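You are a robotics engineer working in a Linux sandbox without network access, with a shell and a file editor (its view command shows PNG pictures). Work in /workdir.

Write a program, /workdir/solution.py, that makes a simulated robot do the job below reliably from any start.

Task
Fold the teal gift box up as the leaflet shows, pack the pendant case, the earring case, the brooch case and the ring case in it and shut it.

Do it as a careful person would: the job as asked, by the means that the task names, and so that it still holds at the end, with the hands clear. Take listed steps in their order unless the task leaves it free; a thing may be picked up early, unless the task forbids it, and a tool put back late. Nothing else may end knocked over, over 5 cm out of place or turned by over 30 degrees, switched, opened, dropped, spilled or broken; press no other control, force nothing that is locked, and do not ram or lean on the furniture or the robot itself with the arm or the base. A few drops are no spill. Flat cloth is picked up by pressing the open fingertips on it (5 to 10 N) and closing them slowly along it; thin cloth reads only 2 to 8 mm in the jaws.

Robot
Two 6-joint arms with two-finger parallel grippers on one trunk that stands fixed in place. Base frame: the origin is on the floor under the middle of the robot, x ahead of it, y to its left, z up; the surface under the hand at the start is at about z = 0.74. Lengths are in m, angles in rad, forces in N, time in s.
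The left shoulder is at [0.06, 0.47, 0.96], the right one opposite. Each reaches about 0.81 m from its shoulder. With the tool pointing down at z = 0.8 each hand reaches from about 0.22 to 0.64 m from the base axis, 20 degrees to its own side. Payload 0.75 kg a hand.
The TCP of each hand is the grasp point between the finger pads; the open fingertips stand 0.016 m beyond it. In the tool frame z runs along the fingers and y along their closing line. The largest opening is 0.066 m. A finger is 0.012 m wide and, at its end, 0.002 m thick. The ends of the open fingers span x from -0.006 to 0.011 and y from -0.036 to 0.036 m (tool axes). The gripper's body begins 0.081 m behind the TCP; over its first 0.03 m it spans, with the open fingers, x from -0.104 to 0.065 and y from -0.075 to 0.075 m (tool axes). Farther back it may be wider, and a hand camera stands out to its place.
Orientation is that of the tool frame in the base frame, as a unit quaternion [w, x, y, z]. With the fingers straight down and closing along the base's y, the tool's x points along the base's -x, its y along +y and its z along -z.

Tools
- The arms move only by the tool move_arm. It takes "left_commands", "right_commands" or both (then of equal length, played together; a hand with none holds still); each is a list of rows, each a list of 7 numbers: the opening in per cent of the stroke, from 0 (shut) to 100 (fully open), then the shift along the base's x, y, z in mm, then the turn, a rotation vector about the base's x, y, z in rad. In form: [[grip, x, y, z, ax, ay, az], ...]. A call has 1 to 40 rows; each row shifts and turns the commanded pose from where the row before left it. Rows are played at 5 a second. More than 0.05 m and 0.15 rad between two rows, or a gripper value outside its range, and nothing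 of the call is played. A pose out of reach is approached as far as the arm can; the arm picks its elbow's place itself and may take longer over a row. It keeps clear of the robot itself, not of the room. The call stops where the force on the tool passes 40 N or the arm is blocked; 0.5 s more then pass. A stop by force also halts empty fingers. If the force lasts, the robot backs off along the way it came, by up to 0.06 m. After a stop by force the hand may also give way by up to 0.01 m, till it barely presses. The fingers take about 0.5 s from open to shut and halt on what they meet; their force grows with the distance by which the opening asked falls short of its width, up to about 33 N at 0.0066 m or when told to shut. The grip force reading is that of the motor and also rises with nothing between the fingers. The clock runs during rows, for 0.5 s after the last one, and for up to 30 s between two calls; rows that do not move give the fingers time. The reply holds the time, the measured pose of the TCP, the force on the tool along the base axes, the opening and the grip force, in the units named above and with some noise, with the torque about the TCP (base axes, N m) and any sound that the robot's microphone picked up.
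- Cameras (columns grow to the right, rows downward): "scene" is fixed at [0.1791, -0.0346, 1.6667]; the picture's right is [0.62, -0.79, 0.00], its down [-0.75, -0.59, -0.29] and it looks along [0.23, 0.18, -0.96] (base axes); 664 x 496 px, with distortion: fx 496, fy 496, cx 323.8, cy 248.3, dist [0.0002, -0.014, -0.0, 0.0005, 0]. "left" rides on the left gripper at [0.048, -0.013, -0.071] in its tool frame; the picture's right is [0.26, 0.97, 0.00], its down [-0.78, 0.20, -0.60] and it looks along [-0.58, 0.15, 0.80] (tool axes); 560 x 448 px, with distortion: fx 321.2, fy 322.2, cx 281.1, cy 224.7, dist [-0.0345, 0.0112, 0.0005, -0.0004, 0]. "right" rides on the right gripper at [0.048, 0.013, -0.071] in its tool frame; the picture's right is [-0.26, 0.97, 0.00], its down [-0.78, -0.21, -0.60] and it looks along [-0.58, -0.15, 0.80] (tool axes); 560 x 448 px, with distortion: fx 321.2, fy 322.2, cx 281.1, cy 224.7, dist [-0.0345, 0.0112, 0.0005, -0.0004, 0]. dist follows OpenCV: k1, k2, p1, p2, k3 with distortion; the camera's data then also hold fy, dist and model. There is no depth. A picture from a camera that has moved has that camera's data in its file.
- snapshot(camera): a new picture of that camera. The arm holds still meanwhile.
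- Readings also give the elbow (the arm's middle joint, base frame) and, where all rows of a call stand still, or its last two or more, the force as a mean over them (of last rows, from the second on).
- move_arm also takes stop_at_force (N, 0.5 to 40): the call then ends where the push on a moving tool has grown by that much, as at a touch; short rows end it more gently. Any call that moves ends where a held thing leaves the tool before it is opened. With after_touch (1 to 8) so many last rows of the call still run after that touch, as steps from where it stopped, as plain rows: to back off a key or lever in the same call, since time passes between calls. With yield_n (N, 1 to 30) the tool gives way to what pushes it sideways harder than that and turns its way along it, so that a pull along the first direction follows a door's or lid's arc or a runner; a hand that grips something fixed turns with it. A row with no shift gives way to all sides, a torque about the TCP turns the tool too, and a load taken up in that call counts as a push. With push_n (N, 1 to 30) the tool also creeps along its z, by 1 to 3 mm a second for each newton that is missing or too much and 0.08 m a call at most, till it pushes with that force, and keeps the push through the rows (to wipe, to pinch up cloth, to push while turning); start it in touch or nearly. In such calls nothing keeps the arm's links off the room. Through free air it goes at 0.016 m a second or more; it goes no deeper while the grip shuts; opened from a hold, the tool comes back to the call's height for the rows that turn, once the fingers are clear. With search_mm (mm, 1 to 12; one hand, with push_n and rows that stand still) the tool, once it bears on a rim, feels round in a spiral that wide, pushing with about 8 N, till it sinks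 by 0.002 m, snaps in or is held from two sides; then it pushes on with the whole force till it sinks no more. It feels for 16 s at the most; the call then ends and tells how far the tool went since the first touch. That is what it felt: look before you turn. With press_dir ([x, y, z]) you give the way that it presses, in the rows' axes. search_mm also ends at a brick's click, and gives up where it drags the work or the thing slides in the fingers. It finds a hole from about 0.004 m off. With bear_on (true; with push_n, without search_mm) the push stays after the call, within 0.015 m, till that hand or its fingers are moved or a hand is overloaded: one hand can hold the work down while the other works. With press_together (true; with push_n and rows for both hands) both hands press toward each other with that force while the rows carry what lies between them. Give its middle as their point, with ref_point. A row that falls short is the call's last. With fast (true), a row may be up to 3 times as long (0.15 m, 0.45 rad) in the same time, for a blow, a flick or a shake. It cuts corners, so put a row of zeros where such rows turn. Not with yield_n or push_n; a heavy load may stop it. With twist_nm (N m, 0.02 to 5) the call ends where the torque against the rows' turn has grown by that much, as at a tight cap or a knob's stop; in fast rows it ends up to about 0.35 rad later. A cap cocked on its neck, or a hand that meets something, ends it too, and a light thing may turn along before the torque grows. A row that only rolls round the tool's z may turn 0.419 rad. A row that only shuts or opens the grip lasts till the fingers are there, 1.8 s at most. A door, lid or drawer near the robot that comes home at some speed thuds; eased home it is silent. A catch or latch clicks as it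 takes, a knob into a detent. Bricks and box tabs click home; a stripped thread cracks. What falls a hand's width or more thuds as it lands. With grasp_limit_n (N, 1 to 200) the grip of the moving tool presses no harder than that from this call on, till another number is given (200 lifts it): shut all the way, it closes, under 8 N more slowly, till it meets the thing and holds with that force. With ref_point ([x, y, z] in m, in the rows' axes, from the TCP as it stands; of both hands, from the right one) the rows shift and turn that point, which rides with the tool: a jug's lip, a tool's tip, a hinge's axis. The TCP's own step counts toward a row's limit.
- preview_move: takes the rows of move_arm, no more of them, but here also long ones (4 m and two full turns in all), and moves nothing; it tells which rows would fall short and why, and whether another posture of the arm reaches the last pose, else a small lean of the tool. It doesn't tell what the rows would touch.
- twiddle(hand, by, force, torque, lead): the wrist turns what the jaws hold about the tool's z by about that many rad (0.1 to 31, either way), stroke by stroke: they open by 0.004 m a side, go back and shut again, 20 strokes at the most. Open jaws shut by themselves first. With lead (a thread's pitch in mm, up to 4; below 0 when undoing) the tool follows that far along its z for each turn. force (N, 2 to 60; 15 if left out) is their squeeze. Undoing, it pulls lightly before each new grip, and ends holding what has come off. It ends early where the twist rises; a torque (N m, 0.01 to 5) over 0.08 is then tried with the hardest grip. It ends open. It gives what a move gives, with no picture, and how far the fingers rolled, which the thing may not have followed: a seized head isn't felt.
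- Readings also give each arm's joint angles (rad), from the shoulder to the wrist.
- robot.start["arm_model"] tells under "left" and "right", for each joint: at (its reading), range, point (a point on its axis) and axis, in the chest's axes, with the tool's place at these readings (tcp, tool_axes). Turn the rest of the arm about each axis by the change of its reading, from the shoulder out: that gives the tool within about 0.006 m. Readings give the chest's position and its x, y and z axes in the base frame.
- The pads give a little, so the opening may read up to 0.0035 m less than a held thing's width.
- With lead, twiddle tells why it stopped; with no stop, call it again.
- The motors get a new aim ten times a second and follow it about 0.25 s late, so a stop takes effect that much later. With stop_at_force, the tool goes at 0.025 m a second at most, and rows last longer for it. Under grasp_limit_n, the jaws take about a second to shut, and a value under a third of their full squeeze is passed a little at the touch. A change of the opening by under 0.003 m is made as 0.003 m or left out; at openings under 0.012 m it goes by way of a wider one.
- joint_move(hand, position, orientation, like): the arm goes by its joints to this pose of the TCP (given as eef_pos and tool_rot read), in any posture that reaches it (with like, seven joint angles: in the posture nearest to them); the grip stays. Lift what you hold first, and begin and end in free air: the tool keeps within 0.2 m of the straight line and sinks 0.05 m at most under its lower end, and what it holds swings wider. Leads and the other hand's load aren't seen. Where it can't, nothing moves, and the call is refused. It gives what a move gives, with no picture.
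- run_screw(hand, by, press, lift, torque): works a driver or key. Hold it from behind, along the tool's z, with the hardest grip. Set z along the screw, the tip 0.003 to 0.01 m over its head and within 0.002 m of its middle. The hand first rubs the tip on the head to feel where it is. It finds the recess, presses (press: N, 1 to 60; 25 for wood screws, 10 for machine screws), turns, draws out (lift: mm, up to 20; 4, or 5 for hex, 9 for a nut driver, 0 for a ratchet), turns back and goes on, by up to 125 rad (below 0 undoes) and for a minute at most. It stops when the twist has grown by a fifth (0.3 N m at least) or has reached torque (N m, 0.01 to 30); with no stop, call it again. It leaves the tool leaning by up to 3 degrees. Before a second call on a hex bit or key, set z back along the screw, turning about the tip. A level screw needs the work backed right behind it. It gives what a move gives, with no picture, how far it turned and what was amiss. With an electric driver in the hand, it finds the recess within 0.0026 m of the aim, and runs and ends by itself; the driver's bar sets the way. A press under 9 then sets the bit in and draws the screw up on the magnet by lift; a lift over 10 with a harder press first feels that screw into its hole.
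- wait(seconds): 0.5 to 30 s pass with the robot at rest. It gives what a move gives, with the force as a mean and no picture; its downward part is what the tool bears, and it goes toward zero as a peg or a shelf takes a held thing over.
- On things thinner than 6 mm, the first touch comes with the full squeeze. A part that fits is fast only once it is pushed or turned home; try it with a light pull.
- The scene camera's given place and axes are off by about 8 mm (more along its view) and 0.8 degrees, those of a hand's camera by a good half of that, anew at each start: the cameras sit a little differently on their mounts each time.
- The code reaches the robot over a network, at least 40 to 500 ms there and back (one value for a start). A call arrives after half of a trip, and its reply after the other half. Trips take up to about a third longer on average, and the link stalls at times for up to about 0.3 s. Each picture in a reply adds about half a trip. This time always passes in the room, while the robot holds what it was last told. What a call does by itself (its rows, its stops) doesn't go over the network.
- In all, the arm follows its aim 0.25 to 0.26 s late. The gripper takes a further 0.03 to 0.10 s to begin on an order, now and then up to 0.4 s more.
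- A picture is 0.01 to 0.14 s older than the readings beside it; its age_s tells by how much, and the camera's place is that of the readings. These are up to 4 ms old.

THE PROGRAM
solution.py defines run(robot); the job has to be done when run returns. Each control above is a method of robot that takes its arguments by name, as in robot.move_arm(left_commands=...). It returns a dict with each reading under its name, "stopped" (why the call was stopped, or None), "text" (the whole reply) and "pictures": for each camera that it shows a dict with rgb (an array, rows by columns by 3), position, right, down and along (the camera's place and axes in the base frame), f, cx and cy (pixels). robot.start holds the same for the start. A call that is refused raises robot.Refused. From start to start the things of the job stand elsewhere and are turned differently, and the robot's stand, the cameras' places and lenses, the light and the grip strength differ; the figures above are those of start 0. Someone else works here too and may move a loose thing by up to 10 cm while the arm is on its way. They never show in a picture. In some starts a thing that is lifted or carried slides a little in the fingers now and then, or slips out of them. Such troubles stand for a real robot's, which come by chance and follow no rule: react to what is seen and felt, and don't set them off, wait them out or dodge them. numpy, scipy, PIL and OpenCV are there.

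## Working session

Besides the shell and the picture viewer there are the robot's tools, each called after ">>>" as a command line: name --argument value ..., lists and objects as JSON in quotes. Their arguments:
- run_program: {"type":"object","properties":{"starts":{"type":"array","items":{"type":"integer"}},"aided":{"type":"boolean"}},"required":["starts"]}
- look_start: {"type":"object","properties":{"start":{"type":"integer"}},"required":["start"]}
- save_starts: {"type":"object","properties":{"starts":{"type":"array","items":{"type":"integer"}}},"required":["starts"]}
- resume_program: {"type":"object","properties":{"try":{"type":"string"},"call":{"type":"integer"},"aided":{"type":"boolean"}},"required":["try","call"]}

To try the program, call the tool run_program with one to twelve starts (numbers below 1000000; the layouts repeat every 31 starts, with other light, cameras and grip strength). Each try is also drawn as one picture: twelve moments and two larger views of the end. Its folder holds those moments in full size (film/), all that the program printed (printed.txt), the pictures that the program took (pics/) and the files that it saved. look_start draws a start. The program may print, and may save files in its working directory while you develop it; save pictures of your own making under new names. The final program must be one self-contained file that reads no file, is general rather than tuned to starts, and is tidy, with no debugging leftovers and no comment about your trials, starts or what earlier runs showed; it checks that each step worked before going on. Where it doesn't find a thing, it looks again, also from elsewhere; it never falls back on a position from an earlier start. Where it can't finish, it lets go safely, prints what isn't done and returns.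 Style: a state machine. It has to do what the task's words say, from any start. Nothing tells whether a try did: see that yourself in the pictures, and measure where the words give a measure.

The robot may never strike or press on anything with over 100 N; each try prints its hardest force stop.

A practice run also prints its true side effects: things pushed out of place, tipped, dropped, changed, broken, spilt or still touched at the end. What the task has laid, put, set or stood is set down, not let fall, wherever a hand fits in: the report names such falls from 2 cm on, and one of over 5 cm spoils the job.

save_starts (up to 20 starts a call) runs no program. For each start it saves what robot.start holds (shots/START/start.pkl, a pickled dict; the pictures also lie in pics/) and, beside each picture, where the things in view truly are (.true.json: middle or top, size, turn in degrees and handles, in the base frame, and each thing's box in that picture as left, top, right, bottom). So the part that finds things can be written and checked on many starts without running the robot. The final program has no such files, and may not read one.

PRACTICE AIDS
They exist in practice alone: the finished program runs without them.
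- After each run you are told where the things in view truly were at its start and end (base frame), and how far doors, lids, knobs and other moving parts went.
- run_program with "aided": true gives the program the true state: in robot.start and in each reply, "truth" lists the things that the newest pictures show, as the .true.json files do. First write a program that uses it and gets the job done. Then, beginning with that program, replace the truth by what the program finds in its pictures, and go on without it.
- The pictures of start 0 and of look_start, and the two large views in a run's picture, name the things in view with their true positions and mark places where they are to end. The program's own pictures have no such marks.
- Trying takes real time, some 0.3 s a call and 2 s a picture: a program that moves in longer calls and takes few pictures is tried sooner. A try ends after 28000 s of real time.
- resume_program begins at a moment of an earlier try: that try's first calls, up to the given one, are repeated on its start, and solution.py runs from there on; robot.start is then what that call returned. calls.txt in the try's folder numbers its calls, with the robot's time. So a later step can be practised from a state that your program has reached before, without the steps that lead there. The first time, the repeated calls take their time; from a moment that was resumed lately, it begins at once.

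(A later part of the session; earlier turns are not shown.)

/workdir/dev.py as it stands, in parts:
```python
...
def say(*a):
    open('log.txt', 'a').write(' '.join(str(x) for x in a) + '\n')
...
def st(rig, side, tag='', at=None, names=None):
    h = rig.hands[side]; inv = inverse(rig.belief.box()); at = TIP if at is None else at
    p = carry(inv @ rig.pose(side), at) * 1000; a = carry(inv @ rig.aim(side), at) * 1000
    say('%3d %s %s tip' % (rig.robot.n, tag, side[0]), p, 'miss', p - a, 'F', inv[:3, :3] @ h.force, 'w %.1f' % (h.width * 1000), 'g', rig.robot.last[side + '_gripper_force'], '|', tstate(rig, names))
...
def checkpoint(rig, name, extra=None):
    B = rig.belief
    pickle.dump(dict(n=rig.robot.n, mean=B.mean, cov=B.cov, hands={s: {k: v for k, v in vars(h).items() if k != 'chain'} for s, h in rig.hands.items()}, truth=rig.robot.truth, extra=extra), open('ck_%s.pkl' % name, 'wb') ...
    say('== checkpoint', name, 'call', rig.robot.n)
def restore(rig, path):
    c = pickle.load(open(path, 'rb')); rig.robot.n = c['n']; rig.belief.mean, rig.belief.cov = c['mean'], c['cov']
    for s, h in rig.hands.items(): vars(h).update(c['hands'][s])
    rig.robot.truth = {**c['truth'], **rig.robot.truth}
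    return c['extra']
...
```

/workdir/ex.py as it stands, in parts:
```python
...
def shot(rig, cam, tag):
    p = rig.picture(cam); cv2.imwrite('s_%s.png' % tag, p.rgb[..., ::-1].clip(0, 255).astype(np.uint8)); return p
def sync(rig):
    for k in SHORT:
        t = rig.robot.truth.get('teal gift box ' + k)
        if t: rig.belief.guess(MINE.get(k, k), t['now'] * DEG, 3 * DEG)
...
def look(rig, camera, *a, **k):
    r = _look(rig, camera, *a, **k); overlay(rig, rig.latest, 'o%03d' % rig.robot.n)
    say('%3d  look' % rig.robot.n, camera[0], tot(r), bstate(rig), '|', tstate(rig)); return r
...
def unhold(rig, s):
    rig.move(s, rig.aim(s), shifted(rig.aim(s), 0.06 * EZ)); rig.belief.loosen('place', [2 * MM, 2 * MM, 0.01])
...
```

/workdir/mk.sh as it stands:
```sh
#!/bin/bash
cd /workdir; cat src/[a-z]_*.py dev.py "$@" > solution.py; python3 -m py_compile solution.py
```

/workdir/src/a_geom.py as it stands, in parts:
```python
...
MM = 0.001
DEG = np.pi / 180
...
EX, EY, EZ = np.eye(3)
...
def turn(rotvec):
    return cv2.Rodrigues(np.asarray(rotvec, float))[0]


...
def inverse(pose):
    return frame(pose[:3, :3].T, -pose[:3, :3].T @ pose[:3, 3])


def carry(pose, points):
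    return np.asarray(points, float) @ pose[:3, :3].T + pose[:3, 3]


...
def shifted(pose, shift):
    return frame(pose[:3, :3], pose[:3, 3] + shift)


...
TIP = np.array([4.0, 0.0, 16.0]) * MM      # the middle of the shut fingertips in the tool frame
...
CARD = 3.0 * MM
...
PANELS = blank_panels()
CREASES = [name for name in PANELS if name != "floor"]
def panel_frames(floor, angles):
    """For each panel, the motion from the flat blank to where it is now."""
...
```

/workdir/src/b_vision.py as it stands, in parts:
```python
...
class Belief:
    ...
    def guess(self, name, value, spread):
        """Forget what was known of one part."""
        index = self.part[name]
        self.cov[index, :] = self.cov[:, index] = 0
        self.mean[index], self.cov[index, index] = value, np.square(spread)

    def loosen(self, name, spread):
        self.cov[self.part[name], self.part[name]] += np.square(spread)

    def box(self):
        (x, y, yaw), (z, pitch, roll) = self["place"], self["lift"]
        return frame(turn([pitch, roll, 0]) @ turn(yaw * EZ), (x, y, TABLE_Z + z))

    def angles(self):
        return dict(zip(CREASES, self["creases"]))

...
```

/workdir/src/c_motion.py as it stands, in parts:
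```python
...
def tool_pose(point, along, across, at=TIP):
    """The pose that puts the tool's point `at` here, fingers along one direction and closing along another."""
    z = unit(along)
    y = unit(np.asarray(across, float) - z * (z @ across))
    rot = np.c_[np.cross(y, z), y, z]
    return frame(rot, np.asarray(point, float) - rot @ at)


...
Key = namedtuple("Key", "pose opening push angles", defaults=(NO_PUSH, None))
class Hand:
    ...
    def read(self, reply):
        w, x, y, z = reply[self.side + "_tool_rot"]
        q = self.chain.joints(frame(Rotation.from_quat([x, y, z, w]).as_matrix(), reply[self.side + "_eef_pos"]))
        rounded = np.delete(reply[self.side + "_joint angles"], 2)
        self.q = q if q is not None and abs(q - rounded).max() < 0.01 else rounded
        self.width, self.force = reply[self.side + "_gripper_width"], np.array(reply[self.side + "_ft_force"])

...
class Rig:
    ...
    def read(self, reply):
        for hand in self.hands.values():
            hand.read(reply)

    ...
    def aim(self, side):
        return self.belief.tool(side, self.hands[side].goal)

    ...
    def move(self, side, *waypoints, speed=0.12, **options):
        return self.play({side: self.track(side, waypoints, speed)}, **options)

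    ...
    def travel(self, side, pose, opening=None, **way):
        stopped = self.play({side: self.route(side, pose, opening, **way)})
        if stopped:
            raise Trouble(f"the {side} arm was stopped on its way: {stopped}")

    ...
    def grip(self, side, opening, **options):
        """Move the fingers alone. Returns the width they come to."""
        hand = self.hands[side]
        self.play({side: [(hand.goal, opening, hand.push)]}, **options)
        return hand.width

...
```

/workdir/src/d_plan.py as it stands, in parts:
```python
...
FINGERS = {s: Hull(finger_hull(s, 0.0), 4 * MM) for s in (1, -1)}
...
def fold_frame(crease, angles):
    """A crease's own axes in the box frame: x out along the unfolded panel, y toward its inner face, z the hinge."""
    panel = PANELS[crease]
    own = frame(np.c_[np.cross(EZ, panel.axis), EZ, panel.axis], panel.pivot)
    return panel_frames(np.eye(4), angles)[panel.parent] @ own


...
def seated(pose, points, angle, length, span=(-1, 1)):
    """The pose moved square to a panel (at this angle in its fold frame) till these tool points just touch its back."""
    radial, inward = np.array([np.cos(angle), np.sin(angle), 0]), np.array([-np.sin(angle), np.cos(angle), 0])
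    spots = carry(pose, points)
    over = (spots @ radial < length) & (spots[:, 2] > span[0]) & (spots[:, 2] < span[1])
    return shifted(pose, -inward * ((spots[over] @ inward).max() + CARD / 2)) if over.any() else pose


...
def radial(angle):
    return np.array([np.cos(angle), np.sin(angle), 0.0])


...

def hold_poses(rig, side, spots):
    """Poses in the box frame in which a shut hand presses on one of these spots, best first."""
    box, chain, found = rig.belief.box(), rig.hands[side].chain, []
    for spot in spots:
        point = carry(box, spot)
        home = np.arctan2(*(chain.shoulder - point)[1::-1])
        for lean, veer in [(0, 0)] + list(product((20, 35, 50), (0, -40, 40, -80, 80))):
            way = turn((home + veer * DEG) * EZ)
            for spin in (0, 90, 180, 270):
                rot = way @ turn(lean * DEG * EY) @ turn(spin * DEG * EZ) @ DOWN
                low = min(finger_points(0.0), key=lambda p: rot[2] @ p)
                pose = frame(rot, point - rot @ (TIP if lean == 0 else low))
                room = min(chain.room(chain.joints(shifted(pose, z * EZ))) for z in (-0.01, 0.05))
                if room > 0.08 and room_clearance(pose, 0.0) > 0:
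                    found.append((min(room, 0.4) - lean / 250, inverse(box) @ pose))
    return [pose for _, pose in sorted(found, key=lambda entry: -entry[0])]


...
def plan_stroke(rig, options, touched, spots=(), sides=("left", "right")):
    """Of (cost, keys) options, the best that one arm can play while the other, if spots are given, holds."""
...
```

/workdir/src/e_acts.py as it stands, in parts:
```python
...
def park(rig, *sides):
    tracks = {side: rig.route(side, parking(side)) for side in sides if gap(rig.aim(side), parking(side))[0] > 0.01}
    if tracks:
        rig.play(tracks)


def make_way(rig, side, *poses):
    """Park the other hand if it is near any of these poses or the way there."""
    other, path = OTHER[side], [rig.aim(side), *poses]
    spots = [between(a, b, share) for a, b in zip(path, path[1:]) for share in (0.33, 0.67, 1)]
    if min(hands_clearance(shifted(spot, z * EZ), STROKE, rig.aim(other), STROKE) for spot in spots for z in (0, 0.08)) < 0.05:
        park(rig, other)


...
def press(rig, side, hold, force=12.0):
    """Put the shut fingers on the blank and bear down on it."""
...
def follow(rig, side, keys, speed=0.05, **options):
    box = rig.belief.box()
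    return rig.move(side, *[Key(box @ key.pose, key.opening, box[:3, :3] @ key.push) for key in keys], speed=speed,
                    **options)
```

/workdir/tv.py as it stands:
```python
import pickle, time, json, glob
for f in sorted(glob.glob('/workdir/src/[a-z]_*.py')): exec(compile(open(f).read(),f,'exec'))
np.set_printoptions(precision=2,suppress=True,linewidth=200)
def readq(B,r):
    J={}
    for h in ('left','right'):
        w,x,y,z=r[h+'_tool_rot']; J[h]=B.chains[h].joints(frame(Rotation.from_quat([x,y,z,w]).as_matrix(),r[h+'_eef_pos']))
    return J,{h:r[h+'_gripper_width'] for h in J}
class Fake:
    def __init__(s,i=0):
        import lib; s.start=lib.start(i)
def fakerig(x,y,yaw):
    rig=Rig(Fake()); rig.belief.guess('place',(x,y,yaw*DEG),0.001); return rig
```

```bash
cd /workdir && python3 - <<'EOF'
p='src/d_plan.py'; s=open(p).read()
b=s.index("def hold_poses")
s=s[:b]+'''def ear_keys(ear, angles, lean, pitch, flip):
    """One finger carries an ear round its hinge and pinches it back against the side; the other stays outside."""
    base, start, opening, keys = fold_frame(ear, angles), angles[ear], 0.046, []
    up = np.sign(base[2, 2])
    middle = (base[:3, :3].T @ (carry(panel_frames(np.eye(4), angles)[ear], PANELS[ear].parts[0][0][:2] + (0,)) * 0))[2]
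    foot = -up * 0 + (base[:3, :3].T @ (carry(panel_frames(np.eye(4), angles)[PANELS[ear].parent],
                                               PANELS[PANELS[ear].parent].pivot) - base[:3, 3]))[2]
    rot = turn(up * pitch * EY) @ turn(-up * lean * EX)
    along, across = rot @ (-up * EZ), rot @ EY
    span = sorted((foot, foot + up * 38 * MM))

    def pose_at(point, width, finger):
        return tool_pose(point + (foot + up * 23 * MM) * EZ, along, flip * across, TIP + flip * finger * width / 2 * EY)

    for angle in np.linspace(start, 125 * DEG, 10):
        pose = seated(pose_at(0.026 * radial(angle), opening, 1), FINGERS[flip].points + flip * opening / 2 * EY, angle,
                      0.046, span)
        keys.append(Key(base @ pose, opening, angles={**angles, ear: angle}))
    reach = 0.026 * np.cos(125 * DEG) - 4 * MM
    for width in (0.032, 0.008):
        keys.append(Key(base @ pose_at(np.array([reach, -CARD / 2, 0]), width, -1), width, angles=keys[-1].angles))
    beside = shifted(keys[0].pose, -7 * MM * base[:3, 1])
    return [Key(shifted(beside, 30 * MM * EZ), opening, angles=angles), Key(beside, opening, angles=angles)] + keys


'''+s[b:]
s=s.replace("    middle = (base[:3, :3].T @ (carry(panel_frames(np.eye(4), angles)[ear], PANELS[ear].parts[0][0][:2] + (0,)) * 0))[2]\n","")
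s=s.replace('''    foot = -up * 0 + (base[:3, :3].T @ (carry(panel_frames(np.eye(4), angles)[PANELS[ear].parent],
                                               PANELS[PANELS[ear].parent].pivot) - base[:3, 3]))[2]
''','''    foot = carry(inverse(base), PANELS[PANELS[ear].parent].pivot)[2]
''')
open(p,'w').write(s)
EOF
cat >> ex.py <<'EOF'
FLOOR = [np.array([x, y, 3]) * MM for x in (0, -30, 30) for y in (0, -35, 35)]
def fold_ear(rig, c, spots, F=10, held=None):
    B = rig.belief; A = B.angles(); opts = []
    for l, p, f in product((-10, 10, -25), (-30, -15, 0, 15, 30), (1, -1)):
        opts.append((abs(p) / 100 + abs(l + 5) / 100, ear_keys(c, A, l * DEG, p * DEG, f)))
    P = plan_stroke(rig, opts, [c, PANELS[c].parent], spots); K = P.keys; s = P.side
    say('plan', c, s, K[3].pose[:3, 2], K[3].pose[:3, 3] * 1000, P.hold[:3, 3] * 1000, P.hold[:3, 2])
    make_way(rig, P.holder, B.box() @ P.hold)
    press(rig, P.holder, P.hold, 10)
    rig.travel(s, B.box() @ K[0].pose, K[0].opening); look(rig, s)
    for part in (K[1:7], K[7:12], K[12:13]):
        follow(rig, s, part, 0.04); st(rig, s, 'to %.0f' % (part[-1].angles[c] / DEG))
    follow(rig, s, K[13:], 0.02, grasp_limit_n=F); rig.grip(s, 0.0); st(rig, s, 'pinch'); shot(rig, s, 'pinch')
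    rig.hands[s].opening = rig.hands[s].width
    follow(rig, s, K[12:6:-1], 0.06, grasp_limit_n=200); st(rig, s, 'back')
    rig.move(s, shifted(rig.aim(s), 0.05 * EZ)); B.guess(c, 80 * DEG, 8 * DEG); B.loosen(PANELS[c].parent, 3 * DEG); B.loosen('place', [2 * MM, 2 * MM, 0.01]); look(rig, s, [c])
    unhold(rig, P.holder)
EOF
cat > e8.py <<'EOF'
def test(rig):
    restore(rig, '/workdir/runs/025_start14/ck_r.pkl'); sync(rig)
    for c in ('left front ear', 'left back ear', 'right front ear', 'right back ear'):
        y = 1 if 'front' in c else -1
        fold_ear(rig, c, [np.array([x, y * v, 3]) * MM for x in (0, -40, 40) for v in (40, 85)])
    checkpoint(rig, 'ears'); park(rig, 'left', 'right'); look(rig, 'scene')
EOF
./mk.sh ex.py e8.py; cat > t8.py <<'EOF'
exec(open('tv.py').read())
A={n:0.0 for n in CREASES}; A['left side']=A['right side']=80*DEG
for e in ('left front ear','right back ear'):
  for k in ear_keys(e,A,10*DEG,15*DEG,1)[::2]+ear_keys(e,A,10*DEG,15*DEG,1)[-1:]:
    print(e,carry(k.pose,TIP+k.opening/2*EY)*1000,carry(k.pose,TIP-k.opening/2*EY)*1000,k.pose[:3,2])
EOF
python3 t8.py
```

```text
left front ear [-112.41  -89.2    50.27] [-158.36  -91.27   50.  ] [-0.01  0.25 -0.97]
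left front ear [-105.51  -89.2    21.48] [-151.47  -91.27   21.22] [-0.01  0.25 -0.97]
left front ear [-89.31 -92.01  24.34] [-135.27  -94.08   24.07] [-0.01  0.25 -0.97]
left front ear [-75.57 -87.22  26.76] [-121.52  -89.29   26.5 ] [-0.01  0.25 -0.97]
left front ear [-65.91 -74.42  28.47] [-111.86  -76.49   28.2 ] [-0.01  0.25 -0.97]
left front ear [-64.38 -59.44  28.74] [-110.33  -61.51   28.47] [-0.01  0.25 -0.97]
left front ear [-59.9  -42.85  24.08] [-91.87 -44.29  23.89] [-0.01  0.25 -0.97]
left front ear [-83.88 -43.93  23.94] [-91.87 -44.29  23.89] [-0.01  0.25 -0.97]
right back ear [112.41  89.2   50.27] [158.36  91.27  50.  ] [ 0.01 -0.25 -0.97]
right back ear [105.51  89.2   21.48] [151.47  91.27  21.22] [ 0.01 -0.25 -0.97]
right back ear [89.31 92.01 24.34] [135.27  94.08  24.07] [ 0.01 -0.25 -0.97]
right back ear [75.57 87.22 26.76] [121.52  89.29  26.5 ] [ 0.01 -0.25 -0.97]
right back ear [65.91 74.42 28.47] [111.86  76.49  28.2 ] [ 0.01 -0.25 -0.97]
right back ear [64.38 59.44 28.74] [110.33  61.51  28.47] [ 0.01 -0.25 -0.97]
right back ear [59.9  42.85 24.08] [91.87 44.29 23.89] [ 0.01 -0.25 -0.97]
right back ear [83.88 43.93 23.94] [91.87 44.29 23.89] [ 0.01 -0.25 -0.97]
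```

```bash
cd /workdir && sed -i 's/product((-10, 10, -25), (-30, -15, 0, 15, 30), (1, -1))/product((-10, 5, 20), (-30, -15, 0, 15, 30), (1, -1))/; s/abs(l + 5) \/ 100/abs(l - 5) \/ 100/' ex.py && ./mk.sh ex.py e8.py
```

```text
(no output)
```

>>> resume_program --try "025_start14" --call 74 --aided true

```text
start 14: the program ran to its end; ended at 210 s after 0 calls; force stops 1, the hardest at 40 N; side effects: none; picture: runs/026_start14/film.png
truly, at the start (base frame, m): teal gift box middle [0.374, 0.113, 0.741], turned -55.0 degrees; pendant case middle [0.412, -0.235, 0.752], turned 6.0 degrees; teal gift box inside top [0.376, 0.114, 0.743], turned -55.0 degrees; earring case middle [0.494, -0.232, 0.752], turned -4.0 degrees; brooch case middle [0.409, -0.155, 0.752], turned -1.0 degrees; ring case middle [0.491, -0.152, 0.752], turned 10.0 degrees; order tray middle [0.451, -0.193, 0.744], turned 2.0 degrees; polishing cloth middle [0.458, -0.447, 0.756], its own corners [[0.374, -0.413, 0.741], [0.354, -0.495, 0.742], [0.524, -0.445, 0.741], [0.495, -0.322, 0.741]], 32% lying open; teal gift box front wall middle [0.303, 0.063, 0.741], turned to -0.0 degrees (shut 90.0, open 0.0); teal gift box wall top middle [0.284, 0.05, 0.741], turned to -0.0 degrees (shut 90.0, open 0.0); teal gift box inner wall middle [0.265, 0.037, 0.741], turned to 0.0 degrees (shut 90.0, open 0.0); teal gift box left front ear middle [0.241, 0.15, 0.741], turned to -0.0 degrees (shut 90.0, open 0.0); teal gift box left side middle [0.313, 0.2, 0.741], turned to 0.0 degrees (shut 90.0, open 0.0); teal gift box right front ear middle [0.363, -0.025, 0.741], turned to -0.0 degrees (shut 90.0, open 0.0); teal gift box right side middle [0.435, 0.026, 0.741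], turned to 0.0 degrees (shut 90.0, open 0.0); teal gift box back wall middle [0.445, 0.163, 0.741], turned to -0.0 degrees (shut 90.0, open 0.0)
truly, at the end (base frame, m): teal gift box middle [0.38, 0.113, 0.742], turned -56.0 degrees; pendant case middle [0.412, -0.235, 0.752], turned 6.0 degrees; teal gift box inside top [0.382, 0.114, 0.743], turned -56.0 degrees; earring case middle [0.494, -0.232, 0.752], turned -4.0 degrees; brooch case middle [0.409, -0.155, 0.752], turned -1.0 degrees; ring case middle [0.491, -0.152, 0.752], turned 10.0 degrees; teal gift box left side middle [0.331, 0.187, 0.761], turned to 81.7 degrees (shut 90.0, open 0.0); teal gift box left back ear middle [0.399, 0.239, 0.76], turned to -12.1 degrees (shut 90.0, open 0.0); teal gift box right side middle [0.431, 0.037, 0.761], turned to 77.1 degrees (shut 90.0, open 0.0); teal gift box back wall middle [0.453, 0.161, 0.742], turned to 0.0 degrees (shut 90.0, open 0.0); teal gift box right front ear middle [0.361, -0.015, 0.76], turned to -10.4 degrees (shut 90.0, open 0.0); teal gift box right back ear middle [0.504, 0.082, 0.76], turned to -10.4 degrees (shut 90.0, open 0.0); teal gift box front wall middle [0.308, 0.065, 0.742], turned to 0.1 degrees (shut 90.0, open 0.0); teal gift box left front ear middle [0.255, 0.143, 0.76], turned to -12.1 degrees (shut 90.0, open 0.0); teal gift box lid middle [0.52, 0.206, 0.742], turned to -0.1 degrees (shut 90.0, open 0.0); teal gift box left lid wing middle [0.469, 0.288, 0.742], turned to 0.0 degrees (shut 90.0, open 0.0)
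truly, parts that move: teal gift box front wall turns from 90 (shut) to 0 (open) degrees: -0 at the start, -0 to 0.3 on the way, 0.1 at the end; teal gift box wall top turns from 90 (shut) to 0 (open) degrees: -0 at the start, -0 to -0 on the way, -0 at the end; teal gift box inner wall turns from 90 (shut) to 0 (open) degrees: 0 at the start, 0 to 0 on the way, -0 at the end; teal gift box left front ear turns from 90 (shut) to 0 (open) degrees: -0 at the start, -12.1 to -0 on the way, -12.1 at the end; teal gift box left side turns from 90 (shut) to 0 (open) degrees: 0 at the start, 0 to 146.8 on the way, 81.7 at the end; teal gift box right front ear turns from 90 (shut) to 0 (open) degrees: -0 at the start, -18.2 to -0 on the way, -10.4 at the end; teal gift box right side turns from 90 (shut) to 0 (open) degrees: 0 at the start, 0 to 143.8 on the way, 77.1 at the end; teal gift box back wall turns from 90 (shut) to 0 (open) degrees: -0 at the start, -0 to 0.2 on the way, 0 at the end
raceback (most recent call last):
  File "solution.py", line 1199, in run
    try: test(rig)
         ~~~~^^^^^
  File "solution.py", line 1282, in test
    fold_ear(rig, c, [np.array([x, y * v, 3]) * MM for x in (0, -40, 40) for v in (40, 85)])
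    ~~~~~~~~^^^^^^^^^^^^^^^^^^^^^^^^^^^^^^^^^^^^^^^^^^^^^^^^^^^^^^^^^^^^^^^^^^^^^^^^^^^^^^^^
  File "solution.py", line 1266, in fold_ear
    P = plan_stroke(rig, opts, [c, PANELS[c].parent], spots); K = P.keys; s = P.side
                                                                  ^^^^^^
AttributeError: 'NoneType' object has no attribute 'keys'
```

```bash
cd /workdir && ./L 230
```

```text
/workdir/runs/026_start14/
Traceback (most recent call last):
  File "solution.py", line 1199, in run
    try: test(rig)
         ~~~~^^^^^
  File "solution.py", line 1282, in test
    fold_ear(rig, c, [np.array([x, y * v, 3]) * MM for x in (0, -40, 40) for v in (40, 85)])
    ~~~~~~~~^^^^^^^^^^^^^^^^^^^^^^^^^^^^^^^^^^^^^^^^^^^^^^^^^^^^^^^^^^^^^^^^^^^^^^^^^^^^^^^^
  File "solution.py", line 1266, in fold_ear
    P = plan_stroke(rig, opts, [c, PANELS[c].parent], spots); K = P.keys; s = P.side
                                                                  ^^^^^^
AttributeError: 'NoneType' object has no attribute 'keys'
```

```bash
cd /workdir; ls; wc -l src/*.py dev.py ex.py e8.py tv.py; cat src/a_geom.py
```

```text
L
__pycache__
an_fric.py
calib_arm.py
calib_shape.py
dev.py
dev0.py
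e1.py
e2.py
e3.py
e4.py
e5.py
e6.py
e7.py
e8.py
ex.py
kin.py
lay.py
lib.py
mk.sh
mont.py
pics
runs
shots
solution.py
src
start0
t.py
t1.py
t2.py
t3.py
t4.py
t5.py
t6.py
t7.py
t8.py
tv.py
v
  281 src/a_geom.py
  335 src/b_vision.py
  196 src/c_motion.py
  225 src/d_plan.py
  100 src/e_acts.py
   64 dev.py
   76 ex.py
    6 e8.py
   13 tv.py
 1296 total
from collections import namedtuple
from itertools import combinations, permutations, product

import cv2
import numpy as np
from scipy.ndimage import map_coordinates
from scipy.spatial import ConvexHull
from scipy.spatial.transform import Rotation

MM = 0.001
DEG = np.pi / 180
TABLE_Z = 0.74
EX, EY, EZ = np.eye(3)
DOWN = np.diag([-1.0, 1.0, -1.0])          # fingers straight down, closing along y


# ---------------------------------------------------------------- rigid frames

def unit(v):
    v = np.asarray(v, float)
    return v / np.linalg.norm(v, axis=-1, keepdims=True)


def turn(rotvec):
    return cv2.Rodrigues(np.asarray(rotvec, float))[0]


def rotvec_of(rot):
    return Rotation.from_matrix(rot).as_rotvec()


def frame(rot=None, pos=(0, 0, 0)):
    out = np.eye(4)
    if rot is not None:
        out[:3, :3] = rot
    out[:3, 3] = pos
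    return out


def inverse(pose):
    return frame(pose[:3, :3].T, -pose[:3, :3].T @ pose[:3, 3])


def carry(pose, points):
    return np.asarray(points, float) @ pose[:3, :3].T + pose[:3, 3]


def swing(point, rotvec):
    """The motion that turns about an axis through a point."""
    rot = turn(rotvec)
    return frame(rot, point - rot @ point)


def shifted(pose, shift):
    return frame(pose[:3, :3], pose[:3, 3] + shift)


def between(a, b, share):
    rot = turn(share * rotvec_of(b[:3, :3] @ a[:3, :3].T)) @ a[:3, :3]
    return frame(rot, a[:3, 3] + share * (b[:3, 3] - a[:3, 3]))


def gap(a, b):
    """Distance and angle from one pose to another."""
    return np.linalg.norm(b[:3, 3] - a[:3, 3]), np.linalg.norm(rotvec_of(b[:3, :3] @ a[:3, :3].T))


def wrap(angle):
    return (angle + np.pi) % (2 * np.pi) - np.pi


# ---------------------------------------------------------------- the arms

class Chain:
    """Kinematics of one arm, with the small errors that set it apart from its readings.

    The errors are: six joint offsets, a shift of the shoulder, two link lengths and two sags.
    """

    ERRORS = np.array([0.03] * 6 + [0.003] * 3 + [0.001] * 2 + [0.0005] * 2)
    UPPER = np.array([0.05955, 0.0, 0.3])
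    FORE, HAND = 0.3, 0.1998
    LOW = np.array([-3.054, -1.815, 0.035, -3.054, -1.832, -3.054])
    HIGH = np.array([3.054, 1.221, 3.106, 3.054, 2.199, 3.054])

    def __init__(self, side):
        self.sign = -1 if side == "left" else 1
        self.shoulder = np.array([0.06, -0.47 * self.sign, 0.96])

    def links(self, q, errors=None):
        """The tool's pose, the joints' axes and a point on each of them."""
        shoulder, upper, fore, s = self.shoulder, self.UPPER, self.FORE, self.sign
        if errors is not None:
            q = q + errors[:6]
            q[1:3] += errors[11:13] * self.weight_torques(q)
            shoulder, upper, fore = shoulder + errors[6:9], upper + errors[9] * EZ, fore + errors[10]
        waist = turn(s * q[0] * EZ)
        elbow = shoulder + waist @ turn(q[1] * EY) @ upper
        arm = waist @ turn((q[1] + q[2]) * EY)
        wrist = elbow + fore * arm[:, 2]
        rolled = arm @ turn(s * q[3] * EZ)
        tool = rolled @ turn(q[4] * EY) @ turn(s * q[5] * EZ)
        axes = np.array([s * EZ, waist[:, 1], waist[:, 1], s * arm[:, 2], rolled[:, 1], s * tool[:, 2]])
        points = np.array([shoulder, shoulder, elbow, wrist, wrist, wrist])
        return frame(tool, wrist + self.HAND * tool[:, 2]), axes, points

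    def pose(self, q, errors=None):
        return self.links(q, errors)[0]

    def weight_torques(self, q):
        """Roughly what the arm's own weight puts on shoulder and elbow, in N m."""
        upper = 0.05955 * np.cos(q[1]) + 0.3 * np.sin(q[1])
        slope = q[1] + q[2]
        hand = np.sin(slope) * np.cos(q[4]) + np.cos(slope) * np.sin(q[4]) * np.cos(q[3])
        elbow = 3.6 * np.sin(slope) + 0.58 * hand
        return np.array([21.2 * upper + elbow, elbow])

    def joints(self, pose, errors=None):
        """The joint readings at which the tool has this pose, or None if it is out of reach."""
        q = self._solve(pose)
        aim = pose
        for _ in range(3 if errors is not None else 0):
            if q is None:
                break
            aim = aim @ inverse(self.pose(q, errors)) @ pose
            q = self._solve(aim)
        return q

    def _solve(self, pose):
        wrist = pose[:3, 3] - self.HAND * pose[:3, 2] - self.shoulder
        upper, crank = np.linalg.norm(self.UPPER), np.arctan2(self.UPPER[0], self.UPPER[2])
        cos_bend = (wrist @ wrist - upper ** 2 - self.FORE ** 2) / (2 * upper * self.FORE)
        if abs(cos_bend) > 1:
            return None
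        bend, heading = np.arccos(cos_bend), np.arctan2(wrist[1], wrist[0])
        lean = (np.arctan2(np.hypot(wrist[0], wrist[1]), wrist[2])
                - np.arctan2(self.FORE * np.sin(bend), upper + self.FORE * cos_bend))
        rest = (turn(heading * EZ) @ turn((lean + bend) * EY)).T @ pose[:3, :3]
        s = self.sign
        return np.array([s * heading, lean - crank, bend + crank, s * np.arctan2(rest[1, 2], rest[0, 2]),
                         np.arccos(np.clip(rest[2, 2], -1, 1)), s * np.arctan2(rest[2, 1], -rest[2, 0])])

    def room(self, q):
        """How far a posture is from the joint limits, a stretched elbow and a straight wrist."""
        if q is None:
            return -1.0
        return min((q - self.LOW).min(), (self.HIGH - q).min(), q[2] - 0.4, q[4] - 0.15)


STROKE = 0.066
TIP = np.array([4.0, 0.0, 16.0]) * MM      # the middle of the shut fingertips in the tool frame


def finger_hull(side, opening):
    """Corners of one finger in the tool frame; side is +1 or -1 along the closing line."""
    rings = [(16, -1, 9, 0, 2), (-36, -22, 21, 5, 23), (-58, -29, 32, 7, 26), (-75, -22, 24, 7, 26)]
    return np.array([(x * MM, side * (opening / 2 + y * MM), z * MM)
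                     for z, x0, x1, y0, y1 in rings for x in (x0, x1) for y in (y0, y1)])


def block(x0, x1, y0, y1, z0, z1):
    return np.array([(x, y, z) for x in (x0, x1) for y in (y0, y1) for z in (z0, z1)]) * MM


PALM = [block(-35, 32, -76, 76, -110, -74), block(-32, 32, -30, 30, -200, -110),
        block(-106, -30, -24, 24, -135, -80), block(30, 66, -26, 26, -100, -62)]


# ---------------------------------------------------------------- the box
# Box frame: origin under the middle of the floor, x to the right side, y to the lid, z up.

CARD = 3.0 * MM


class Panel:
    """A flat piece of the blank: its hinge and its convex parts, as they lie before folding.

    A part is a list of corners in mm, anticlockwise. A third entry marks an edge that is not a cut.
    """

    def __init__(self, parent, pivot, axis, *parts, holes=()):
        self.parent = parent
        self.pivot = np.array([pivot[0] * MM, pivot[1] * MM, CARD / 2])
        self.axis = np.array([axis[0], axis[1], 0.0])
        self.parts, self.holes = parts, holes


def mirrored(part):
    marks = [corner[2:] for corner in part]
    return [(-part[i][0], part[i][1], *marks[i - 1]) for i in reversed(range(len(part)))]


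def blank_panels():
    slot = [(29, -64.3), (66, -64.3), (66, -59.6), (29, -59.6)]
    tab = [(32, -155.8), (63, -155.8), (64.5, -152.9, 1), (30.5, -152.9)]
    panels = {
        "floor": Panel(None, (0, 0), (0, 0), [(-86.4, -66.6, 1), (86.4, -66.6, 1), (86.4, 66.6, 1), (-86.4, 66.6, 1)],
                       holes=(slot, mirrored(slot))),
        "front": Panel("floor", (0, -66.6), (-1, 0),
                       [(-86.8, -106.7, 1), (86.8, -106.7), (86.8, -66.6, 1), (-86.8, -66.6)]),
        "top": Panel("front", (0, -106.7), (-1, 0),
                     [(-85, -113.5, 1), (85, -113.5), (85, -106.7, 1), (-85, -106.7)]),
        "inner": Panel("top", (0, -113.5), (-1, 0),
                       [(-80.6, -152.9), (80.6, -152.9), (83.7, -113.5, 1), (-83.7, -113.5)], tab, mirrored(tab)),
        "back": Panel("floor", (0, 66.6), (1, 0), [(-86.6, 66.6, 1), (86.6, 66.6), (86.6, 106.8, 1), (-86.6, 106.8)]),
        "lid": Panel("back", (0, 106.8), (1, 0),
                     [(-81.8, 106.8, 1), (81.8, 106.8, 1), (81.8, 230.1, 1), (-81.8, 230.1, 1)]),
        "flap": Panel("lid", (0, 230.1), (1, 0), [(-77.3, 230.1, 1), (77.3, 230.1), (65.9, 261.6), (-65.9, 261.6)]),
    }
    side = [(86.4, -66), (126.5, -66), (126.5, 63.2), (86.4, 63.2, 1)]
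    front_ear = [(89.5, -116.6), (114.4, -116.6), (124.5, -96.6), (124.5, -63.2, 1), (89.5, -63.2)]
    back_ear = [(89.5, 63.2, 1), (124.5, 63.2), (124.5, 89.8), (114.6, 109.5), (89.5, 109.5)]
    wing = [(81.8, 111), (88, 112.3), (95, 116.5), (102, 124.5), (108.3, 135), (114, 147), (114, 210.6),
            (81.8, 223.2, 1)]
    for name, s, copy in (("right", 1, list), ("left", -1, mirrored)):
        panels[name + " side"] = Panel("floor", (s * 86.4, 0), (0, -s), copy(side))
        panels[name + " front ear"] = Panel(name + " side", (0, -63.2), (-1, 0), copy(front_ear))
        panels[name + " back ear"] = Panel(name + " side", (0, 63.2), (1, 0), copy(back_ear))
        panels[name + " wing"] = Panel("lid", (s * 81.8, 0), (0, -s), copy(wing))
    return panels


PANELS = blank_panels()
CREASES = [name for name in PANELS if name != "floor"]


def panel_frames(floor, angles):
    """For each panel, the motion from the flat blank to where it is now."""
    frames = {"floor": floor}
    for name in CREASES:
        panel = PANELS[name]
        frames[name] = frames[panel.parent] @ swing(panel.pivot, panel.axis * angles.get(name, 0.0))
    return frames


def hinged_on(name):
    """The creases between the floor and this panel."""
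    return [] if name == "floor" else hinged_on(PANELS[name].parent) + [name]


class Solid:
    """A convex slab of the blank as half-spaces, with points along its edges."""

    def __init__(self, panel, part, hole=False):
        self.panel = panel
        self.corners = np.array([corner[:2] for corner in part]) * MM
        ahead = np.roll(self.corners, -1, axis=0) - self.corners
        out = unit(np.c_[ahead[:, 1], -ahead[:, 0], np.zeros(len(part))])
        self.normals = np.r_[[EZ, -EZ], out]
        self.offsets = np.r_[CARD + hole * 1e-4, 0.0, (out[:, :2] * self.corners).sum(axis=1)]
        self.teal = np.array([not hole] * 2 + [len(corner) > 2 for corner in part])
        self.vertices = np.array([(*corner, z) for z in (0, CARD) for corner in self.corners])
        points, tangents = [], []
        for start, step in zip(self.corners, ahead):
            length = np.linalg.norm(step)
            count = int((length - 3 * MM) / (4 * MM))
            for share in 0.5 + (np.arange(count) - (count - 1) / 2) * 4 * MM / length:
                for z in (CARD,) if hole else (0.0, CARD):
                    points.append((*(start + share * step), z))
                    tangents.append((*(step / length), 0.0))
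        self.points, self.tangents = np.reshape(points, (-1, 3)), np.reshape(tangents, (-1, 3))


SOLIDS = ([Solid(name, part) for name, panel in PANELS.items() for part in panel.parts]
          + [Solid("floor", part, hole=True) for part in PANELS["floor"].holes])
OUTLINE_ENDS = np.cumsum([len(solid.corners) for solid in SOLIDS])[:-1]


def cast(frames, origin, rays):
    """For each ray: the depth of the first hit on the blank, and whether that spot is teal."""
    depth, teal = np.full(len(rays), np.inf), np.zeros(len(rays), bool)
    for solid in SOLIDS:
        pose = frames[solid.panel]
        normals = solid.normals @ pose[:3, :3].T
        slope = rays @ normals.T
        reach = (solid.offsets + normals @ (pose[:3, 3] - origin)) / np.where(abs(slope) < 1e-9, 1e-9, slope)
        entry = np.where(slope <= -1e-9, reach, -np.inf)
        first = entry.max(axis=1)
        hit = (first < np.where(slope > -1e-9, reach, np.inf).min(axis=1)) & (first > 0) & (first < depth)
        depth[hit], teal[hit] = first[hit], solid.teal[entry[hit].argmax(axis=1)]
    return depth, teal
```

```bash
cd /workdir; cat src/c_motion.py
```

```text
# ---------------------------------------------------------------- moving and looking

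class Trouble(Exception):
    """Something went wrong that the current step cannot put right."""


def tool_pose(point, along, across, at=TIP):
    """The pose that puts the tool's point `at` here, fingers along one direction and closing along another."""
    z = unit(along)
    y = unit(np.asarray(across, float) - z * (z @ across))
    rot = np.c_[np.cross(y, z), y, z]
    return frame(rot, np.asarray(point, float) - rot @ at)


def lean_and_spin(pose):
    """An orientation as a spin about the vertical from DOWN, and then a lean (a rotation vector)."""
    axis = np.cross(-EZ, pose[:3, 2])
    lean = axis / max(np.linalg.norm(axis), 1e-9) * np.arccos(np.clip(-pose[2, 2], -1, 1))
    spun = turn(-lean) @ pose[:3, :3] @ DOWN
    return lean, np.arctan2(spun[1, 0], spun[0, 0])


NO_PUSH = np.zeros(3)
Key = namedtuple("Key", "pose opening push angles", defaults=(NO_PUSH, None))


class Hand:
    """One arm: its readings, and the lead its command needs to overcome the joints' sag and friction."""

    PLAY = np.array([2.5, 10.0, 7.0, 3.0, 5.0, 4.0]) * 1e-3
    STIFFNESS = np.array([175.0, 320.0, 480.0, 80.0, 200.0, 50.0])

    def __init__(self, side, chain):
        self.side, self.chain = side, chain
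        self.q = self.goal = self.command = self.force = None
        self.width = self.opening = STROKE
        self.heading, self.push = np.zeros(6), NO_PUSH
        self.trims = np.zeros((2, 6))

    def read(self, reply):
        w, x, y, z = reply[self.side + "_tool_rot"]
        q = self.chain.joints(frame(Rotation.from_quat([x, y, z, w]).as_matrix(), reply[self.side + "_eef_pos"]))
        rounded = np.delete(reply[self.side + "_joint angles"], 2)
        self.q = q if q is not None and abs(q - rounded).max() < 0.01 else rounded
        self.width, self.force = reply[self.side + "_gripper_width"], np.array(reply[self.side + "_ft_force"])

    def lead(self):
        load = self.chain.weight_torques(self.goal)[0] * 1e-3
        sag = np.array([0, -3e-3 - 2.8 * load, -5.5e-3, 0, 0, 0])
        trim = self.trims[0] + (self.heading + 1) / 2 * (self.trims[1] - self.trims[0])
        tool, axes, points = self.chain.links(self.goal)
        bent = np.cross(axes, carry(tool, TIP) - points) @ self.push / self.STIFFNESS
        return sag + self.heading * (self.PLAY + (0, 1.3 * load, 0, 0, 0, 0)) + trim + bent

    def row(self, goal, opening, push=NO_PUSH):
        """The row of move_arm that takes the joints to this goal, the fingertips pushing with this force."""
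        self.heading = np.clip(self.heading + (goal - self.goal) / 0.002, -1, 1)
        self.goal, self.opening, self.push, before = goal, opening, push, self.command
        self.command = self.chain.pose(goal + self.lead())
        return [float(v) for v in (np.clip(100 * opening / STROKE, 0, 100), *(self.command - before)[:3, 3] / MM,
                                   *rotvec_of(self.command[:3, :3] @ before[:3, :3].T))]

    def learn(self):
        """After a free move: put the miss of each joint down to its friction, and head for the goal."""
        miss = self.goal - self.q
        for way, trim in zip((-1, 1), self.trims):
            trim += np.where(self.heading * way > 0.9, np.clip(miss, -0.012, 0.012), 0)
        self.trims = np.clip(self.trims, -0.025, 0.025)
        self.heading = np.where(abs(miss) > 0.0008, np.sign(miss), self.heading)


class Rig:
    """Both arms and the cameras. Poses here are true ones, as far as the belief knows the arms' errors."""

    ROW_SHIFT, ROW_TURN = 0.025, 0.095

    def __init__(self, robot):
        self.robot, self.belief = robot, Belief()
        self.hands = {side: Hand(side, chain) for side, chain in self.belief.chains.items()}
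        self.read(robot.start)

    def read(self, reply):
        for hand in self.hands.values():
            hand.read(reply)

    def pose(self, side):
        return self.belief.tool(side, self.hands[side].q)

    def aim(self, side):
        return self.belief.tool(side, self.hands[side].goal)

    def solve(self, side, pose):
        return self.hands[side].chain.joints(pose, self.belief[side])

    def room(self, side, *poses):
        return min(self.hands[side].chain.room(self.solve(side, pose)) for pose in poses)

    def anchor(self, side):
        """Make the arm's command known, by sending it to where it is."""
        hand = self.hands[side]
        hand.goal, hand.heading, hand.push = hand.q, np.zeros(6), NO_PUSH
        hand.command = hand.chain.pose(hand.goal + hand.lead())
        x, y, z, w = Rotation.from_matrix(hand.command[:3, :3]).as_quat().tolist()
        self.read(self.robot.joint_move(hand=side, position=hand.command[:3, 3].tolist(), orientation=[w, x, y, z],
                                        like=np.insert(hand.q, 2, 0).tolist()))

    def play(self, tracks, **options):
        """Play lists of (joints, opening, push), one entry a row. Returns why it was stopped, if it was."""
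        length = max(len(track) for track in tracks.values())
        for first in range(0, length, 40):
            rows = {side + "_commands": [self.hands[side].row(*track[min(i, len(track) - 1)])
                                         for i in range(first, min(first + 40, length))]
                    for side, track in tracks.items()}
            reply = self.robot.move_arm(**rows, **options)
            self.read(reply)
            if reply["stopped"] or "out of reach" in reply["text"]:
                for side in tracks:
                    self.anchor(side)
                return reply["stopped"] or "out of reach"
        return None

    def track(self, side, waypoints, speed=0.12, start=None):
        """Rows along straight lines through poses or keys."""
        hand, step, rows = self.hands[side], min(0.2 * speed, self.ROW_SHIFT), []
        last = start or Key(self.aim(side), hand.opening, hand.push)
        for waypoint in waypoints:
            key = waypoint if isinstance(waypoint, Key) else Key(waypoint, last.opening)
            distance, angle = gap(last.pose, key.pose)
            count = int(np.ceil(max(distance / step, angle / min(8 * step, self.ROW_TURN), key.opening != last.opening,
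                                    np.linalg.norm(key.push - last.push) / 3) - 1e-3))
            for share in np.arange(1, count + 1) / max(count, 1):
                q = self.solve(side, between(last.pose, key.pose, share))
                if hand.chain.room(q) < -0.1:
                    raise Trouble(f"the {side} hand cannot reach {key.pose[:3, 3].round(3)}")
                rows.append((q, last.opening + share * (key.opening - last.opening),
                             last.push + share * (key.push - last.push)))
            last = key
        return rows

    def move(self, side, *waypoints, speed=0.12, **options):
        return self.play({side: self.track(side, waypoints, speed)}, **options)

    def glide(self, side, start, end):
        """Joints along a straight line between two poses, the hand spinning the way that its wrist allows."""
        (lean_a, spin_a), (lean_b, spin_b) = lean_and_spin(start), lean_and_spin(end)
        for spin in sorted(wrap(spin_b - spin_a) + np.array([0, -2, 2]) * np.pi, key=abs):
            angle = np.hypot(spin, np.linalg.norm(lean_b - lean_a))
            count = int(max(gap(start, end)[0] / self.ROW_SHIFT, angle / self.ROW_TURN)) + 1
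            path = [self.solve(side, frame(turn(lean_a + share * (lean_b - lean_a)) @ turn((spin_a + share * spin) * EZ)
                                           @ DOWN, start[:3, 3] + share * (end - start)[:3, 3]))
                    for share in np.linspace(0, 1, count + 1)]
            if min(map(self.hands[side].chain.room, path)) > -0.1 and abs(np.diff(path, axis=0)).max() < 0.6:
                return path[1:]
        return None

    def route(self, side, pose, opening=None, height=0.10, approach=(0, 0, 0)):
        """Rows that rise, cross over at a safe height and come down to a pose."""
        hand, over = self.hands[side], shifted(pose, -np.asarray(approach))
        opening = hand.opening if opening is None else opening
        start, end = (shifted(p, EZ * max(0, TABLE_Z + height - p[2, 3])) for p in (self.aim(side), over))
        path = self.glide(side, start, end)
        if path is None:
            middle = hand.chain.pose(np.array([hand.goal[0], 0.2, 1.5, 0, np.pi - 1.7, 0]))
            legs = self.glide(side, start, middle), self.glide(side, middle, end)
            if None in legs:
                raise Trouble(f"the {side} hand finds no way to {pose[:3, 3].round(3)}")
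            path = legs[0] + legs[1]
        return (self.track(side, [start]) + [(q, opening) for q in path]
                + self.track(side, [over, pose], start=Key(end, opening)))

    def travel(self, side, pose, opening=None, **way):
        stopped = self.play({side: self.route(side, pose, opening, **way)})
        if stopped:
            raise Trouble(f"the {side} arm was stopped on its way: {stopped}")

    def settle(self, side, tolerance=0.7 * MM, tries=3):
        """In free air: correct what friction has left between the tool and its aim."""
        hand = self.hands[side]
        for _ in range(tries):
            if gap(self.pose(side), self.aim(side))[0] < tolerance:
                break
            hand.learn()
            self.play({side: [(hand.goal, hand.opening)]})

    def grip(self, side, opening, **options):
        """Move the fingers alone. Returns the width they come to."""
        hand = self.hands[side]
        self.play({side: [(hand.goal, opening, hand.push)]}, **options)
        return hand.width

    def picture(self, camera, reply=None):
        reply = reply or self.robot.snapshot(camera=camera)
        return Picture(camera, reply["pictures"][camera], {side: hand.q for side, hand in self.hands.items()},
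                       {side: hand.width for side, hand in self.hands.items()})
```

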